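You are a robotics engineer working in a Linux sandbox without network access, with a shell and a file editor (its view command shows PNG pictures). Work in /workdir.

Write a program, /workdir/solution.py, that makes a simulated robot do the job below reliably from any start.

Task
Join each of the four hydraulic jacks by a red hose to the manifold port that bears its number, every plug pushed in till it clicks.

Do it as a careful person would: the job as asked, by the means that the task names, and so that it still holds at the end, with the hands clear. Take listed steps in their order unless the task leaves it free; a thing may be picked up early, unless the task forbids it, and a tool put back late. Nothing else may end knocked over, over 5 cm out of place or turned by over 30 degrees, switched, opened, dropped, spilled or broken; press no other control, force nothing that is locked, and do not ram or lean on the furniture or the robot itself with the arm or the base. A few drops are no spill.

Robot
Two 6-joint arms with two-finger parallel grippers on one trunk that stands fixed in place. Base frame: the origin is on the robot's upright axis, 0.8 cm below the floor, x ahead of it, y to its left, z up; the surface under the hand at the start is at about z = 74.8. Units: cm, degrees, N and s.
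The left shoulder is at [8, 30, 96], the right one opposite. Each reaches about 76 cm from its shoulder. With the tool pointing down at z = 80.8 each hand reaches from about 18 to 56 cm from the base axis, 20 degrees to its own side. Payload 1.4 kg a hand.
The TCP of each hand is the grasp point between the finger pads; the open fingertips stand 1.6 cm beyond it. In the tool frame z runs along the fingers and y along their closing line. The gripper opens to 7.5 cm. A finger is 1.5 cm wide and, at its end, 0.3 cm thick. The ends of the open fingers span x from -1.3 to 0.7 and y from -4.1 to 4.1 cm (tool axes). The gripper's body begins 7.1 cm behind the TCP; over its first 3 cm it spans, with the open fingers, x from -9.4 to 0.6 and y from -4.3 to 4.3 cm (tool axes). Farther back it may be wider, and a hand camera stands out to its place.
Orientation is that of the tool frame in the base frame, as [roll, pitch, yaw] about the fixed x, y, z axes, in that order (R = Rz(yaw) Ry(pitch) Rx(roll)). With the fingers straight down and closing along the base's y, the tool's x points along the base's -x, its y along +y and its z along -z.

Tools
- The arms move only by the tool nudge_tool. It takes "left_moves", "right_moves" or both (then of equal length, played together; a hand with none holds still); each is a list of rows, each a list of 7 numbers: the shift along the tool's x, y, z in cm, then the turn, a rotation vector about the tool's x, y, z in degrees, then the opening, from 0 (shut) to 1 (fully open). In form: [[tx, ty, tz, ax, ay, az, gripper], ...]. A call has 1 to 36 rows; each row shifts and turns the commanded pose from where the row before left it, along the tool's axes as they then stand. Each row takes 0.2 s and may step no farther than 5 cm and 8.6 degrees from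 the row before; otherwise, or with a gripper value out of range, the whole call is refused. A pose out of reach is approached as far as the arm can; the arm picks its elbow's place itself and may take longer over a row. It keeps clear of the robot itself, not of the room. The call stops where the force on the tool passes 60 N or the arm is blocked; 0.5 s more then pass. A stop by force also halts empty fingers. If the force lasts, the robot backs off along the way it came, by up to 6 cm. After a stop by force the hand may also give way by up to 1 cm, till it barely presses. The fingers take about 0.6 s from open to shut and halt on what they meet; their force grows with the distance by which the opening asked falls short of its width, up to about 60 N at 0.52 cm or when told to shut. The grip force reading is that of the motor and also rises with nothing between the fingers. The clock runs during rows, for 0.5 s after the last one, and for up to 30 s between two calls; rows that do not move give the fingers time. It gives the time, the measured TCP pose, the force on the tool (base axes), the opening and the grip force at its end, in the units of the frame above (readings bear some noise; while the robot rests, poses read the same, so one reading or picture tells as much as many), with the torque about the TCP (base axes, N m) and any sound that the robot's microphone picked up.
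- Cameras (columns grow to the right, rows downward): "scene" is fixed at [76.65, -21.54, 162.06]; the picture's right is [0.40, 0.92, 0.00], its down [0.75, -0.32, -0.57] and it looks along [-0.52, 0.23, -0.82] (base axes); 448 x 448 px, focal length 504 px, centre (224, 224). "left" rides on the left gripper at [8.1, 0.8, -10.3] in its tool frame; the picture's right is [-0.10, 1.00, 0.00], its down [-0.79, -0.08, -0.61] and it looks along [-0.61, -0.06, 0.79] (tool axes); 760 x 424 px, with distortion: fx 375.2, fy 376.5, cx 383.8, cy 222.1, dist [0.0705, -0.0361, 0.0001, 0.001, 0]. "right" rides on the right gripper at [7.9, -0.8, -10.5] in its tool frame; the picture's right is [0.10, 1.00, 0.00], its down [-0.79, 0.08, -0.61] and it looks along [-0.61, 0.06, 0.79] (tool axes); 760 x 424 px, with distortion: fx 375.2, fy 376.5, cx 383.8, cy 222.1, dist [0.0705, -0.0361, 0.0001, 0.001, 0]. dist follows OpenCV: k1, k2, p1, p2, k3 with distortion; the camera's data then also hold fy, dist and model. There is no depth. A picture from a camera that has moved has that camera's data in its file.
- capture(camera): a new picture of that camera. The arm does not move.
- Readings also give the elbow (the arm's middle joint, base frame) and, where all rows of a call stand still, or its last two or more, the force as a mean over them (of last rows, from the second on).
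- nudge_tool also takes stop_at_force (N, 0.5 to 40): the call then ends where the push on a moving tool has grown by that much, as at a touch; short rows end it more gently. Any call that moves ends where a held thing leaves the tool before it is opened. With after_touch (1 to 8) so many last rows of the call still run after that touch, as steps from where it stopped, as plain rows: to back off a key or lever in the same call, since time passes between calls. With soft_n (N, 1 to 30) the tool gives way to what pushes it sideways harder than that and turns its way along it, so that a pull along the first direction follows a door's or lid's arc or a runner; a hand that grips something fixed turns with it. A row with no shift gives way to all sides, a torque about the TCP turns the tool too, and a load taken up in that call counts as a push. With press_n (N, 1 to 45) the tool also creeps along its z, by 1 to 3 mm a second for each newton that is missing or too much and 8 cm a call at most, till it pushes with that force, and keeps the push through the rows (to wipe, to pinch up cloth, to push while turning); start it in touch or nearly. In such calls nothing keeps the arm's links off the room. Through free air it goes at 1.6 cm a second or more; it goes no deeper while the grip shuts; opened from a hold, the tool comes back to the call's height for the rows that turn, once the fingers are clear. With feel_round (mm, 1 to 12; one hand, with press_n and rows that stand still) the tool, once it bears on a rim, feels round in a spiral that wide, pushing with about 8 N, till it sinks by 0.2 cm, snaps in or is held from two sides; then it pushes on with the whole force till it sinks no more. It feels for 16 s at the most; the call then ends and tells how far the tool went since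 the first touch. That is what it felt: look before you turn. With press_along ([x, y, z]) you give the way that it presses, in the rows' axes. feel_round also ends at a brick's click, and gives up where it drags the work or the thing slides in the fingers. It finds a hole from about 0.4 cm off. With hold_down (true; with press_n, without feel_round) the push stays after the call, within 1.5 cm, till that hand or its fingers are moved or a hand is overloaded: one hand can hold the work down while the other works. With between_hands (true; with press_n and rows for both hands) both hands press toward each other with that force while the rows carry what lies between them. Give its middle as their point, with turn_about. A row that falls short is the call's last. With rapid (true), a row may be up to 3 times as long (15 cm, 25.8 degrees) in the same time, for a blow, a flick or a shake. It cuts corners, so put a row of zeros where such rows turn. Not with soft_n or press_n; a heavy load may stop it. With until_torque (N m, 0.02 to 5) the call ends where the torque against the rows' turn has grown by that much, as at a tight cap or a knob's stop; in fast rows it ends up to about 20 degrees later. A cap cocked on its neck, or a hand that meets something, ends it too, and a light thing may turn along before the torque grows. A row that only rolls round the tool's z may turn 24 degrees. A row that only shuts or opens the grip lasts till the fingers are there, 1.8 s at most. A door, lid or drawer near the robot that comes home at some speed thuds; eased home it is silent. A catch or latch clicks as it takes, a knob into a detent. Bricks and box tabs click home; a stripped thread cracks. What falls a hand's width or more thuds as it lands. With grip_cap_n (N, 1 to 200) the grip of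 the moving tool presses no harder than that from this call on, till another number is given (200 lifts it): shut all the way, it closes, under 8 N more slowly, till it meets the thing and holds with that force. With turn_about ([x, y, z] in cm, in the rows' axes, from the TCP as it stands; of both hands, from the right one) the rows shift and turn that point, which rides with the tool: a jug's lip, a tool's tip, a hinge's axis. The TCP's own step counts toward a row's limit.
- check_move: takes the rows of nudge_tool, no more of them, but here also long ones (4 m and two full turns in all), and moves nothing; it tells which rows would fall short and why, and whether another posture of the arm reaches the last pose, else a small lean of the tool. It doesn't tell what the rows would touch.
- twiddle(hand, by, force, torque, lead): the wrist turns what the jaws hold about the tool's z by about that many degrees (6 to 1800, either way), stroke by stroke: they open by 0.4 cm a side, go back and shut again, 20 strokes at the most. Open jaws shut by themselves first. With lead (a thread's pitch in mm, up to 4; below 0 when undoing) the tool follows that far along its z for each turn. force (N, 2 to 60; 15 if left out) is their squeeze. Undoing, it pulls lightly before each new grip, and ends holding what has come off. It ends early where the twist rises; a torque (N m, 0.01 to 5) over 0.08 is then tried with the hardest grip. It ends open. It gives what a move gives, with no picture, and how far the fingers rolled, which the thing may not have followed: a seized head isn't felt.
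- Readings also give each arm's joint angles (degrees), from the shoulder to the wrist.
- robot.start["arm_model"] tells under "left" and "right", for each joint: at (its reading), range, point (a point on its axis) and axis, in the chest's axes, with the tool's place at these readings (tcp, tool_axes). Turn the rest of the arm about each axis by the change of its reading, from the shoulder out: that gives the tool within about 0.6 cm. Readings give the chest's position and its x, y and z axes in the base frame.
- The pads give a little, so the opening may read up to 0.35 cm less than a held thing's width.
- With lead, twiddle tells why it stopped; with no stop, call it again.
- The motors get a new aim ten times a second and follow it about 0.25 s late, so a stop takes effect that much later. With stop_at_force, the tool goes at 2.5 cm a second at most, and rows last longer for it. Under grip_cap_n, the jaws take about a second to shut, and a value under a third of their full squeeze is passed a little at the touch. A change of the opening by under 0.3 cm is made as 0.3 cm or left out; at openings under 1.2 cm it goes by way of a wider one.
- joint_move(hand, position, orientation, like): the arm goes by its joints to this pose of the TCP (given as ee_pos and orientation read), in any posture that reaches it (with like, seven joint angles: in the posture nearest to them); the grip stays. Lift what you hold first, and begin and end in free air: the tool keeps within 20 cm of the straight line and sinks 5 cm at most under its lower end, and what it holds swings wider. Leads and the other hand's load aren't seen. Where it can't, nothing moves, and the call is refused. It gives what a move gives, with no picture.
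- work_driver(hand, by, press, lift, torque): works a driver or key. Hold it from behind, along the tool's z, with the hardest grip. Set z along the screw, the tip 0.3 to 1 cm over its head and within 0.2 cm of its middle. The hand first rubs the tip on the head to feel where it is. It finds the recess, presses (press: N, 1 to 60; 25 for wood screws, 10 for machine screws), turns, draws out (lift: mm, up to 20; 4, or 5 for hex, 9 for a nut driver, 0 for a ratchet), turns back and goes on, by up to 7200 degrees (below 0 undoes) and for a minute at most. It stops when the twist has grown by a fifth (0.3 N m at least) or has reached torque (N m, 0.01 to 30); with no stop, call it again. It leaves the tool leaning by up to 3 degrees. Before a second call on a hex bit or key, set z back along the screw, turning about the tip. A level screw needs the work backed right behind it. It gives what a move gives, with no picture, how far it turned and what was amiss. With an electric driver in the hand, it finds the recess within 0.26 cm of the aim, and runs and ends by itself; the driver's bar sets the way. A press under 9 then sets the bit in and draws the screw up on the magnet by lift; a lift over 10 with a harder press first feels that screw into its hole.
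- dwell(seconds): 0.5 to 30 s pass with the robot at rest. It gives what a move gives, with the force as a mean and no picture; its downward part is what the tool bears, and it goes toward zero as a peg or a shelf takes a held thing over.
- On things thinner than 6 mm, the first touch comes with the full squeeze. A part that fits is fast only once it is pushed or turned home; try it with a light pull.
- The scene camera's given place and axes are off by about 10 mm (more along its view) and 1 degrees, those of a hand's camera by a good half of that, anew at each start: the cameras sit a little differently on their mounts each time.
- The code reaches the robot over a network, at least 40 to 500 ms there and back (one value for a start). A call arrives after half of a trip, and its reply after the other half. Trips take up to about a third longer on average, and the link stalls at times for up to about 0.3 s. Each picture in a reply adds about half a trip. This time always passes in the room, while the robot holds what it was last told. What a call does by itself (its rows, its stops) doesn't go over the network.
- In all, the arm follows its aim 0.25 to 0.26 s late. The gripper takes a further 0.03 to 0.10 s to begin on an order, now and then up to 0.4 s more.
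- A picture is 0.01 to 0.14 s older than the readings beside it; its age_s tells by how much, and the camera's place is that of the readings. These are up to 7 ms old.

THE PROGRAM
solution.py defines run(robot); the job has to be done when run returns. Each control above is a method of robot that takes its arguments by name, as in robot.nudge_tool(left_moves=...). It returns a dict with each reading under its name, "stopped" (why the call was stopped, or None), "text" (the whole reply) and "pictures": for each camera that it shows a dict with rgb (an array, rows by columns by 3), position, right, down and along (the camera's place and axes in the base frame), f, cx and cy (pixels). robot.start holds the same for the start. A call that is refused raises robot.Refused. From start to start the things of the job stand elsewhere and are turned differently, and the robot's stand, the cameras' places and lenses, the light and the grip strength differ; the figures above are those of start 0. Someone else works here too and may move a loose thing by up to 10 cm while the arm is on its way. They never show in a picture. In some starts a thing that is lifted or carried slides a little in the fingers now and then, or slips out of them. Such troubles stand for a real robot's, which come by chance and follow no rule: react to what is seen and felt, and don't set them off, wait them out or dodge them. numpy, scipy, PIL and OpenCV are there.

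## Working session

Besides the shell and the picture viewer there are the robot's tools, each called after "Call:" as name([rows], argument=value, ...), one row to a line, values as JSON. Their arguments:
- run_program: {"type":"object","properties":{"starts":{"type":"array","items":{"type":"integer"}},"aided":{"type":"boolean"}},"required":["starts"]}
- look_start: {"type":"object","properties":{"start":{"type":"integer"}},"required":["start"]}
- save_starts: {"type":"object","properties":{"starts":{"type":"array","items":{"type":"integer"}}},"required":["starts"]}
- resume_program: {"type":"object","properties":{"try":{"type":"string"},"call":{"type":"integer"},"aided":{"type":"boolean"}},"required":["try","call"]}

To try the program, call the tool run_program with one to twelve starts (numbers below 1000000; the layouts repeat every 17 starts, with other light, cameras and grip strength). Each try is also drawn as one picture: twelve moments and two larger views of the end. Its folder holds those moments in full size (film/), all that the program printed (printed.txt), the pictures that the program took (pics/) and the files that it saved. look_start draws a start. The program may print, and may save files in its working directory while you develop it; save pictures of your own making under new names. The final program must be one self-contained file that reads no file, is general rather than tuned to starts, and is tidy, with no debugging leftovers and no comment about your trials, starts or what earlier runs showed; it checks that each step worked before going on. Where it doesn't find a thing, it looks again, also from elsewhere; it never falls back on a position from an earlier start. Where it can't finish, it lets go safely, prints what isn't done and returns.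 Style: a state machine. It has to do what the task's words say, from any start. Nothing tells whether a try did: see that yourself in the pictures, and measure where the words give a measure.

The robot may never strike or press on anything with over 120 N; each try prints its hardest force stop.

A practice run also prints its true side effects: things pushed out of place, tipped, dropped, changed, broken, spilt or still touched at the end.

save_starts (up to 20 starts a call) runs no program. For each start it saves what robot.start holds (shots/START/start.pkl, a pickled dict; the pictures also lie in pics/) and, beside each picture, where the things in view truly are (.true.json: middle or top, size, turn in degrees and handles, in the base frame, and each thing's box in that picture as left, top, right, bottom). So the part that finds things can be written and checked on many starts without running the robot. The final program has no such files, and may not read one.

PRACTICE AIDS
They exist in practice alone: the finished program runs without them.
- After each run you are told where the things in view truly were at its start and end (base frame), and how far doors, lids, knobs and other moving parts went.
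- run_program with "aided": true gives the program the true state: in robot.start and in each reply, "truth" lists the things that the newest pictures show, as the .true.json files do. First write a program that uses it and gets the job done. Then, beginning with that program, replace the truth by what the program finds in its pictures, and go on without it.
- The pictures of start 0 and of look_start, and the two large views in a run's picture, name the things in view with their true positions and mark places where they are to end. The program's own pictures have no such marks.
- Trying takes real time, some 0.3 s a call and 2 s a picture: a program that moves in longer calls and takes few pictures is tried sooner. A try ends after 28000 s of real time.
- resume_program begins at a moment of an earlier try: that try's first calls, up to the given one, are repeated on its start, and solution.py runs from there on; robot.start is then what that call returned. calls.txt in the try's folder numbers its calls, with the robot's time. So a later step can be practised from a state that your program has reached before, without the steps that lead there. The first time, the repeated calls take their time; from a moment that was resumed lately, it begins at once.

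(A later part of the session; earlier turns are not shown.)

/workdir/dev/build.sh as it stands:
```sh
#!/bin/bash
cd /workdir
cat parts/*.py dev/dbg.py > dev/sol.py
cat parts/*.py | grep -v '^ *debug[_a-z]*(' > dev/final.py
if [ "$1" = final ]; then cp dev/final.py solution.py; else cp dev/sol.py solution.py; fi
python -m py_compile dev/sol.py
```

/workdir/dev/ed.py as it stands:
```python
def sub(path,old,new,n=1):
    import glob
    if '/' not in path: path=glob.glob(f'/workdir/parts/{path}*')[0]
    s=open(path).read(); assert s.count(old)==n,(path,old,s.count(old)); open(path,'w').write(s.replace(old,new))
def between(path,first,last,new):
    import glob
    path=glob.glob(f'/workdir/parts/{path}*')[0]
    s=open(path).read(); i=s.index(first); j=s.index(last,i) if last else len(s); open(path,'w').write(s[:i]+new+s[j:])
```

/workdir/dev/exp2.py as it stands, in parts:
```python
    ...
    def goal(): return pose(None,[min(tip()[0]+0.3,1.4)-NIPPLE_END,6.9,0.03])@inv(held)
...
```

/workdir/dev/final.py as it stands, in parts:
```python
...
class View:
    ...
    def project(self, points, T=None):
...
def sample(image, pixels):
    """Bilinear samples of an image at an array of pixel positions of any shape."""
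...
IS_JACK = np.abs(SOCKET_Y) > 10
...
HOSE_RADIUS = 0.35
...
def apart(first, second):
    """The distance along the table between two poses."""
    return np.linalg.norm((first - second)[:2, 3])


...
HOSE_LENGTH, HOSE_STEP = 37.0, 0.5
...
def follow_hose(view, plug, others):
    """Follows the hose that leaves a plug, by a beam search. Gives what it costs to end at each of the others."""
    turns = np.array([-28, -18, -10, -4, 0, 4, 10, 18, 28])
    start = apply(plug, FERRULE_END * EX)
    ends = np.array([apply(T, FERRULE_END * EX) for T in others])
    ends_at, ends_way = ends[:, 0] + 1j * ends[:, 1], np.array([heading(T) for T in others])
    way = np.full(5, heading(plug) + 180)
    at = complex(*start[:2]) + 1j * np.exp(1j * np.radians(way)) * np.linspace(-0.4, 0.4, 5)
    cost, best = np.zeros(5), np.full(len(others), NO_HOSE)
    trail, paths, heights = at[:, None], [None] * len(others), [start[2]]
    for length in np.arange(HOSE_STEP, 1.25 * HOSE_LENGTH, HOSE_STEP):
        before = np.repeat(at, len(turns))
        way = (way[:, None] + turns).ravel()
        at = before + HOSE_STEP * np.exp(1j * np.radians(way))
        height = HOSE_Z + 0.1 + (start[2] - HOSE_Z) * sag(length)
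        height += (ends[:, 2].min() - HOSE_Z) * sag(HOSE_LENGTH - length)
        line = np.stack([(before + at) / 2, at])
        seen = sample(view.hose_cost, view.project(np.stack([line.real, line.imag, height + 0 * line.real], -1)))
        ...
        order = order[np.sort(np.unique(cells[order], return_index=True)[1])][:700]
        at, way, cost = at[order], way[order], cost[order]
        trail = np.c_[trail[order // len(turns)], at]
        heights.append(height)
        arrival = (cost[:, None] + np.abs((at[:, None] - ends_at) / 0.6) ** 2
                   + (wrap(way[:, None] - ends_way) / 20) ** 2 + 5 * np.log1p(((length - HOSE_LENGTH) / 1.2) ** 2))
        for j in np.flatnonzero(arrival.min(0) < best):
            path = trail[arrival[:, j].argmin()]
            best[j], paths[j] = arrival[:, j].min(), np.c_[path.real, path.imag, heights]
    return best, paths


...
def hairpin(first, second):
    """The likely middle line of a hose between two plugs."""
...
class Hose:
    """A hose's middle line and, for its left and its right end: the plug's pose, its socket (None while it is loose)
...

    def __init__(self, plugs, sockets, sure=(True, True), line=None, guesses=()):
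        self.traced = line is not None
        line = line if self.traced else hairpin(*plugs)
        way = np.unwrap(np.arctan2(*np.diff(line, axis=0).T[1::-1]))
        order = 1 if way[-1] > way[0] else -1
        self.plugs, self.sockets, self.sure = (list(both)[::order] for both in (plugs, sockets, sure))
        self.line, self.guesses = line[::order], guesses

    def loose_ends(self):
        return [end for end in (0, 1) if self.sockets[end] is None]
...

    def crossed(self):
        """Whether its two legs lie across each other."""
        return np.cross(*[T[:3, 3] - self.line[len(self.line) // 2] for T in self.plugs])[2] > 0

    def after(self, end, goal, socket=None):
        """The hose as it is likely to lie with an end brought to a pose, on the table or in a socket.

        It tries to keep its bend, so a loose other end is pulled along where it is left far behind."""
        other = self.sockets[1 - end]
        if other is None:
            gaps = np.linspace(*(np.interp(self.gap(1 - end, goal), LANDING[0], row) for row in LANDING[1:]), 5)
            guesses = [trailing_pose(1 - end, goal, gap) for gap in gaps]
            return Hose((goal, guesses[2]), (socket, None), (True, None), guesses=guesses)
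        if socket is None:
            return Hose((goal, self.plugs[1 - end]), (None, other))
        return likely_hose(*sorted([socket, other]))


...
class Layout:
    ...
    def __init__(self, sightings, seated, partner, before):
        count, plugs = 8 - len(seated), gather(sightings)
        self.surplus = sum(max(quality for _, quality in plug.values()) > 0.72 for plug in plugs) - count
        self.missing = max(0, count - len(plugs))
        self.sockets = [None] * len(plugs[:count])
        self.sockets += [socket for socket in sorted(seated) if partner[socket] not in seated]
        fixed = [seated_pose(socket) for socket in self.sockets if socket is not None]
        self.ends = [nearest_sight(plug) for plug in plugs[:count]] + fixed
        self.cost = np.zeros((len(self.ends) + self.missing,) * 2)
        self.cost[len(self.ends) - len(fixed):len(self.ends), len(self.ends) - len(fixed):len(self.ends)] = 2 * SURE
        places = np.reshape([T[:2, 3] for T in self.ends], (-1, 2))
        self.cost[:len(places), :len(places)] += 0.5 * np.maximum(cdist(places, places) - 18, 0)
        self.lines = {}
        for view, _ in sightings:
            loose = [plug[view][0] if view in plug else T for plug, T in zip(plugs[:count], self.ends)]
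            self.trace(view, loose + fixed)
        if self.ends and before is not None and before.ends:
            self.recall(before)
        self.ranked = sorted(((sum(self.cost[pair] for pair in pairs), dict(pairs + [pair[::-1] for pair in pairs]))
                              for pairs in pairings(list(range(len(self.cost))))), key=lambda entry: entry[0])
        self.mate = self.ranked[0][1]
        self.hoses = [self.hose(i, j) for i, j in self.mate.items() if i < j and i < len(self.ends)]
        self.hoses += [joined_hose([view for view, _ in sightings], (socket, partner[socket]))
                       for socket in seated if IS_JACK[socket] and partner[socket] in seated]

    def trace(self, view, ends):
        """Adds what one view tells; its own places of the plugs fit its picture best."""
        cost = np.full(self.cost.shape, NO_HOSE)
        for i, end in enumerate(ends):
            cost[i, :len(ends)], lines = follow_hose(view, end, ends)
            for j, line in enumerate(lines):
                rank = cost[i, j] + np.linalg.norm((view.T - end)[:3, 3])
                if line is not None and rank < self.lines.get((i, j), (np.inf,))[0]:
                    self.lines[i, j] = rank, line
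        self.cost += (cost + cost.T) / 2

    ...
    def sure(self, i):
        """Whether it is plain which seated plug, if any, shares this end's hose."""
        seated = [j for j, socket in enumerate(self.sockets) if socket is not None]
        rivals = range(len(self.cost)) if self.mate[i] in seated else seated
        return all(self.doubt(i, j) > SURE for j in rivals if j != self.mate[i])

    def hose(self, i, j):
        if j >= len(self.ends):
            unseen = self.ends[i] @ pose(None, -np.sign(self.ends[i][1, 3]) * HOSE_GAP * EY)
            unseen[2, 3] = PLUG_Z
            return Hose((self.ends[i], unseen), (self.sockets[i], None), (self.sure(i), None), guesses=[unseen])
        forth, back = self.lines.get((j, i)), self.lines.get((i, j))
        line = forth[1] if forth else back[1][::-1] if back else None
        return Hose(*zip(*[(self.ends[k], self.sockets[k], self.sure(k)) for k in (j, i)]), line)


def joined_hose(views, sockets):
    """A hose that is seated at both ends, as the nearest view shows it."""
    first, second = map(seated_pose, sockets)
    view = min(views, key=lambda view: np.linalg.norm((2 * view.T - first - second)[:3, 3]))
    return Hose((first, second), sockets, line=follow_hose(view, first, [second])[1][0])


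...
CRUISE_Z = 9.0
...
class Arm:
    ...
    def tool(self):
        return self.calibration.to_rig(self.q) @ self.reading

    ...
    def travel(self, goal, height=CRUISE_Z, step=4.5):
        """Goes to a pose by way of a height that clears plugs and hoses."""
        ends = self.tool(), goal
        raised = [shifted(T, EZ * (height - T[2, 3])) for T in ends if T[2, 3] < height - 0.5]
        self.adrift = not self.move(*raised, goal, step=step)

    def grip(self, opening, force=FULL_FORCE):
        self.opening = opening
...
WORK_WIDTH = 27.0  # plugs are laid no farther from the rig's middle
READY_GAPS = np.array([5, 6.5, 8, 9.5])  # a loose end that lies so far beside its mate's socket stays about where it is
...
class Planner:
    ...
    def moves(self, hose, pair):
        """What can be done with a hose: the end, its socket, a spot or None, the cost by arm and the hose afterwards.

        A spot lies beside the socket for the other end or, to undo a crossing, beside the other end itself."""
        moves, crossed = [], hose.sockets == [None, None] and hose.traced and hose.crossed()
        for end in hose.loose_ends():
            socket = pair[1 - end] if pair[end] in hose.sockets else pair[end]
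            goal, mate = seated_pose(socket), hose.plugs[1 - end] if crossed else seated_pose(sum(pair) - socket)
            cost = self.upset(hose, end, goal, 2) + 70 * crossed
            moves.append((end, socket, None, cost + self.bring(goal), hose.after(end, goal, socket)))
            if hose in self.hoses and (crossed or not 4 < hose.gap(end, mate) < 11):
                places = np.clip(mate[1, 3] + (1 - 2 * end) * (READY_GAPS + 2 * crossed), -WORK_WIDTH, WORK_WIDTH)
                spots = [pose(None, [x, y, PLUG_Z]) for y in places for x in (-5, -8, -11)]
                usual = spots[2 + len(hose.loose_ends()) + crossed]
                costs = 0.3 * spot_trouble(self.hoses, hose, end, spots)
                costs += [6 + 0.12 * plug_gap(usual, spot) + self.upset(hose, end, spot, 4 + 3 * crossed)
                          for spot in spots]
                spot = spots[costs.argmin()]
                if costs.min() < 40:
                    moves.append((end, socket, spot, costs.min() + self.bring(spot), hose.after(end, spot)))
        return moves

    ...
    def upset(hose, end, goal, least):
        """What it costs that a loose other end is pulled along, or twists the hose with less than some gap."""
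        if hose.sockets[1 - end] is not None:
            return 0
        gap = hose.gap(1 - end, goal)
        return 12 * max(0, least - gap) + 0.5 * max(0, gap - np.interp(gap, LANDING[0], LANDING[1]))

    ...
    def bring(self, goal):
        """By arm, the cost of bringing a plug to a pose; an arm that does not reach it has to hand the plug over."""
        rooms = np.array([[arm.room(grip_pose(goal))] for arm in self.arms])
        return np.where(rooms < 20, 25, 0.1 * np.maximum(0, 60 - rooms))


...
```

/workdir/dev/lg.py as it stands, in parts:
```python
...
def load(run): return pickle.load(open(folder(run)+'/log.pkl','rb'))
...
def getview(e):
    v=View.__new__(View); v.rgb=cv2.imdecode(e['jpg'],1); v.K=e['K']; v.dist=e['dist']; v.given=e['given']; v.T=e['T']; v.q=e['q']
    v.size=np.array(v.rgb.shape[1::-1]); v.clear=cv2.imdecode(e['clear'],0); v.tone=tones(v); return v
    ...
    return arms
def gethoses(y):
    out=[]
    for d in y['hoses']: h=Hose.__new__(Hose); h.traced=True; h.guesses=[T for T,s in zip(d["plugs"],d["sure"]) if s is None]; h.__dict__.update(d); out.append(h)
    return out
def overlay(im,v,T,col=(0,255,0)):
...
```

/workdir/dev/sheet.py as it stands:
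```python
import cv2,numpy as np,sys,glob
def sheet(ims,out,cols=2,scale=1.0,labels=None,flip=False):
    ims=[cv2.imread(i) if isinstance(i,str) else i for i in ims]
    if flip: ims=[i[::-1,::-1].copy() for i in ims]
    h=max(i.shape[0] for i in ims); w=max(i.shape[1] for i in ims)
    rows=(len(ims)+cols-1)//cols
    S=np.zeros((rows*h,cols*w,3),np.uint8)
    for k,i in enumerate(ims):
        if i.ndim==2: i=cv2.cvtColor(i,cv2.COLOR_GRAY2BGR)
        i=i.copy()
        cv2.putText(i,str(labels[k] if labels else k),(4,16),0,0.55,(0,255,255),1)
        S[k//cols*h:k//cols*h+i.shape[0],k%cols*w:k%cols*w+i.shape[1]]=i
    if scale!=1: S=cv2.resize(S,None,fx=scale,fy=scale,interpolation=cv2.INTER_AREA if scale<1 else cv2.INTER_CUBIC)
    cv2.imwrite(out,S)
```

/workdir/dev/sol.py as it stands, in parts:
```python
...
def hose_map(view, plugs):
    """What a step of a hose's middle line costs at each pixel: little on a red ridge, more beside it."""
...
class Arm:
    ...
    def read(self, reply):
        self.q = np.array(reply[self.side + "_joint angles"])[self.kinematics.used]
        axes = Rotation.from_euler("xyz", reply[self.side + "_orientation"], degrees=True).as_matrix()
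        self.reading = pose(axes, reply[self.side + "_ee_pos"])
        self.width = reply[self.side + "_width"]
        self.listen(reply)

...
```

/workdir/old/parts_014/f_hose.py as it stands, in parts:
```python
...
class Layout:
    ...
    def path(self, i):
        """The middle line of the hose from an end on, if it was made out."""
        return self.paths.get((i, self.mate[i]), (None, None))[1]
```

View /workdir/v/show.png

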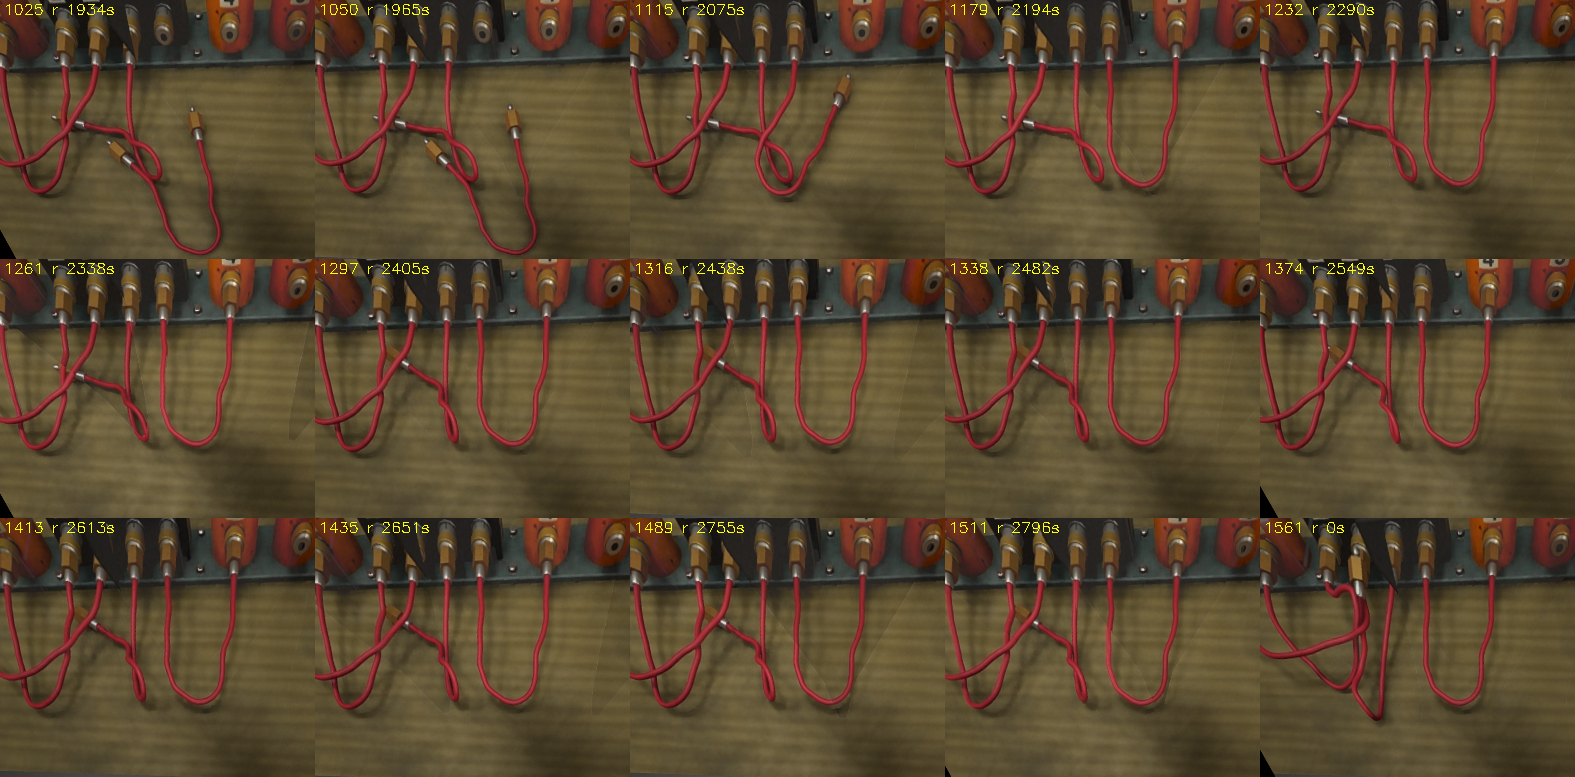

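```bash
cd /workdir && cat > /tmp/e2.py <<'EOF'
from ed import *
sub('g_arm', '''        """Goes to a pose by way of a height that clears plugs and hoses."""
        ends = self.tool(), goal
''', '''        """Goes to a pose by way of a height that clears plugs and hoses.

        Small errors add up in the count of the command, so it begins anew wherever the hand ends in free air."""
        self.adrift |= goal[2, 3] >= CRUISE_Z
        ends = self.tool(), goal
''')
sub('f_hose', '''    """Follows the hose that leaves a plug, by a beam search. Gives what it costs to end at each of the others."""
''', '''    """Follows the hose that leaves a plug, by a beam search.

    Gives what it costs to end at each of the others, and the traces there: rows of x, y, z and the picture's cost."""
''')
sub('f_hose', '''            best[j], paths[j] = arrival[:, j].min(), np.c_[path.real, path.imag, heights]
    return best, paths
''', '''            points = np.c_[path.real, path.imag, heights]
            best[j], traces[j] = arrival[:, j].min(), np.c_[points, sample(view.hose_cost, view.project(points))]
    return best, traces


def upper_end(trace):
    """The end whose leg lies across the other and shades it, or None if the legs keep apart."""
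    gaps = cdist(trace[:, :2], trace[:, :2]) + HOSE_LENGTH * np.tri(len(trace), k=20)
    shades = [trace[max(0, k - 2):k + 3, 3].mean() for k in np.unravel_index(gaps.argmin(), gaps.shape)]
    return int(np.argmin(shades)) if gaps.min() < 2 * HOSE_RADIUS else None
''')
sub('f_hose', "trail, paths, heights =", "trail, traces, heights =")
sub('f_hose', '''sure=(True, True), line=None, guesses=()):
        self.traced = line is not None
        line = line if self.traced else hairpin(*plugs)
''', '''sure=(True, True), trace=None, guesses=()):
        self.traced = trace is not None
        line = trace[:, :3] if self.traced else hairpin(*plugs)
''')
sub('f_hose', '''        self.line, self.guesses = line[::order], guesses
''', '''        self.line, self.guesses = line[::order], guesses
        self.upper = upper_end(trace[::order]) if self.traced else None
''')
between('f_hose', "    def crossed(self):", "    def after(self, end", "")
sub('f_hose', "        self.lines = {}\n", "        self.traces = {}\n")
sub('f_hose', '''            cost[i, :len(ends)], lines = follow_hose(view, end, ends)
            for j, line in enumerate(lines):
                rank = cost[i, j] + np.linalg.norm((view.T - end)[:3, 3])
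                if line is not None and rank < self.lines.get((i, j), (np.inf,))[0]:
                    self.lines[i, j] = rank, line
''', '''            cost[i, :len(ends)], traces = follow_hose(view, end, ends)
            for j, trace in enumerate(traces):
                rank = cost[i, j] + np.linalg.norm((view.T - end)[:3, 3])
                if trace is not None and rank < self.traces.get((i, j), (np.inf,))[0]:
                    self.traces[i, j] = rank, trace
''')
sub('f_hose', '''        forth, back = self.lines.get((j, i)), self.lines.get((i, j))
        line = forth[1] if forth else back[1][::-1] if back else None
        return Hose(*zip(*[(self.ends[k], self.sockets[k], self.sure(k)) for k in (j, i)]), line)
''', '''        forth, back = self.traces.get((j, i)), self.traces.get((i, j))
        trace = forth[1] if forth else back[1][::-1] if back else None
        return Hose(*zip(*[(self.ends[k], self.sockets[k], self.sure(k)) for k in (j, i)]), trace)
''')
sub('f_hose', "sockets, line=follow_hose(", "sockets, trace=follow_hose(")
sub('g_space', '''        A spot lies beside the socket for the other end or, to undo a crossing, beside the other end itself."""
        moves, crossed = [], hose.sockets == [None, None] and hose.traced and hose.crossed()
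''', '''        A spot lies beside the socket for the other end or, to undo a crossing, beside the other end itself.
        The lower leg of a crossing only takes the upper one along, and among the ports there is no room for that."""
        moves, crossed = [], hose.sockets == [None, None] and hose.upper is not None
        width = WORK_WIDTH + 3 * crossed
''')
sub('g_space', '''            cost = self.upset(hose, end, goal, 2) + 70 * crossed
''', '''            lower = 45 * (crossed and end != hose.upper)
            cost = self.upset(hose, end, goal, 2) + lower + crossed * (60 if IS_JACK[socket] else 140)
''')
sub('g_space', "(READY_GAPS + 2 * crossed), -WORK_WIDTH, WORK_WIDTH)", "(READY_GAPS + 2 * crossed), -width, width)")
sub('g_space', "spot, costs.min() + self.bring(spot), hose.after", "spot, costs.min() + lower + self.bring(spot), hose.after")
EOF
PYTHONPATH=/workdir/dev python /tmp/e2.py && bash dev/build.sh && awk 'length>120' dev/final.py; grep -n "HOSE_RADIUS *=" -r parts | head -2; grep -n "HOSE_RADIUS," parts/d_plug.py | head -3; cat dev/t_seq.py; cat dev/t_plan.py
```

```text
parts/d_plug.py:8:HOSE_RADIUS = 0.35
35:                                       (HOSE_RADIUS, FERRULE_END, FERRULE_END - 0.7, 2)):
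69:                     for radius, first, last in ((HOSE_RADIUS, FERRULE_END - 0.15, FERRULE_END - 0.8),
import sys,time; sys.path.insert(0,'/workdir/dev')
from lg import *
for a in sys.argv[1:]:
    r,k=a.split(':'); S=state(r); y=S['layouts'][int(k)]; arms=getarms(S['start'],y['x']); partner=list(S['check'].values())[0]['job']['partner']
    t=time.time(); P=Planner(gethoses(y),partner,arms,np.tile(GRIP_COSTS,(8,1))); H=P.hoses; txt=[]; tot=None
    while True:
        o=sorted(P.options(H),key=lambda s:s.cost)
        if not o: break
        s=o[0]; tot=tot or s.cost; H=tuple(s.after if h is s.hose else h for h in H)
        txt.append(('F' if s.grip.back else 'U' if s.grip.tilt<10 else '')+'%s%d%s:%.0f'%('' if s.spot is None else 'P(%d,%.0f)'%tuple(s.spot[:2,3]),s.socket,s.arm.side[0],s.cost-0.97*P.rest(H)))
    print(a[-9:],'%.0fs'%(time.time()-t),'%3.0f'%tot,' '.join(txt),flush=True)
import sys,time; sys.path.insert(0,'/workdir/dev')
from lg import *
r,k=sys.argv[1].split(':'); S=state(r); y=S['layouts'][int(k)]; arms=getarms(S['start'],y['x']); partner=list(S['check'].values())[0]['job']['partner']
P=Planner(gethoses(y),partner,arms,np.tile(GRIP_COSTS,(8,1)))
for s in sorted(P.options(P.hoses),key=lambda s:s.cost):
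    H=P.hoses; txt=[]; tot=s.cost
    while True:
        H=tuple(s.after if h is s.hose else h for h in H)
        txt.append(('F' if s.grip.back else 'U' if s.grip.tilt<10 else '')+'%s%d%s:%.0f'%('' if s.spot is None else 'P(%d,%.0f)'%tuple(s.spot[:2,3]),s.socket,s.arm.side[0],s.cost-0.97*P.rest(H)))
        o=sorted(P.options(H),key=lambda s:s.cost)
        if not o: break
        s=o[0]
    print('%3.0f'%tot,' '.join(txt))
```

```bash
cd /workdir && python - <<'EOF'
s=open('dev/lg.py').read()
s=s.replace("def gethoses(y):","def gethoses(y,run=None):").replace("h.__dict__.update(d); out.append(h)\n","""h.upper=None; h.__dict__.update(d); out.append(h)
    for h,d in zip(out,y['hoses']):
        if run and 'upper' not in d and upper_end(np.c_[h.line,h.line[:,0]]) is not None:
            L=load(run); cs=[sample(hose_map(v,h.plugs),v.project(h.line)) for v in (getview(L[i]) for i in y['views'])]
            h.upper=upper_end(np.c_[h.line,min(cs,key=np.mean)])
""")
open('dev/lg.py','w').write(s)
EOF
sed -i 's/gethoses(y)/gethoses(y,r)/' dev/t_seq.py dev/t_plan.py; python dev/t_seq.py 030_start102:0 030_start102:6 030_start102:7 030_start102:8 030_start119:0 030_start119:5 030_start136:0 030_start136:6 030_start136:7 025_start40:0 030_start103:0 030_start103:6 030_start103:7; python dev/t_plan.py 030_start102:6
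```

```text
tart102:0 11s  82 P(-8,18)3l:8 2l:0 0l:2 3l:2 1l:5 P(-11,-30)7r:20 7r:0 P(-5,-14)6r:53 5r:1 4r:5 6r:1
tart102:6 5s  77 P(-11,-30)7r:21 7r:0 P(-5,-14)6r:53 5r:1 4r:5 6r:1
tart102:7 4s 145 P(-11,-15)6l:93 P(-11,-18)7r:11 7r:2 5r:5 4r:39 6r:1
tart102:8 4s 105 P(-11,-18)7r:11 P(-5,11)5l:14 4r:2 7r:1 6r:47 5r:44
tart119:0 11s  87 2l:0 0l:3 3l:7 1l:5 P(-11,-30)7r:24 7r:0 P(-5,-12)6r:57 5r:1 4r:4 6r:1
tart119:5 5s  86 P(-11,-30)7r:27 7r:0 P(-5,-13)6r:55 5r:1 4r:5 6r:1
tart136:0 12s  84 2l:0 0l:3 3l:7 1l:5 P(-11,-30)7r:24 7r:0 P(-5,-13)6r:53 5r:1 4r:5 6r:1
tart136:6 5s  56 P(-11,-30)7r:30 P(-11,-5)5r:7 7r:0 5r:1 4r:20 6r:1
tart136:7 3s  31 5r:0 P(-11,-30)7r:26 7r:1 4r:5 6r:1
start40:0 8s 111 0l:1 UP(-8,13)1l:44 2l:1 3l:10 1l:2 P(-11,-5)5r:56 5r:0 7r:1 4r:8 6r:1
tart103:0 7s  40 P(-8,-12)6r:8 7r:0 4r:1 5r:0 6r:1 P(-11,18)3l:12 0l:1 3l:19 1l:2 2l:4
tart103:6 4s  32 2l:0 P(-8,30)0l:26 0l:1 3l:5 1l:1
tart103:7 3s  75 P(-8,24)1l:12 0l:1 3l:9 2l:3 1l:58
 77 P(-11,-30)7r:21 7r:0 P(-5,-14)6r:53 5r:1 4r:5 6r:1
 82 P(-5,-14)6r:52 5r:0 P(-11,-30)7r:25 7r:1 4r:5 6r:1
101 P(-11,7)5r:26 P(-11,-30)7r:21 6r:5 5r:1 7r:0 4r:58
144 7r:72 P(-5,-14)6r:53 5r:1 F4r:21 6r:1
152 P(-5,-10)4r:52 7r:1 P(-5,-14)6r:53 5r:4 4r:50 6r:1
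249 6r:105 5r:1 P(-11,-30)7r:97 7r:0 4r:58
334 5r:227 P(-11,-30)7r:22 7r:1 4r:4 F6r:92
351 4r:186 7r:1 P(-5,-14)6r:125 6r:0 5r:52
```

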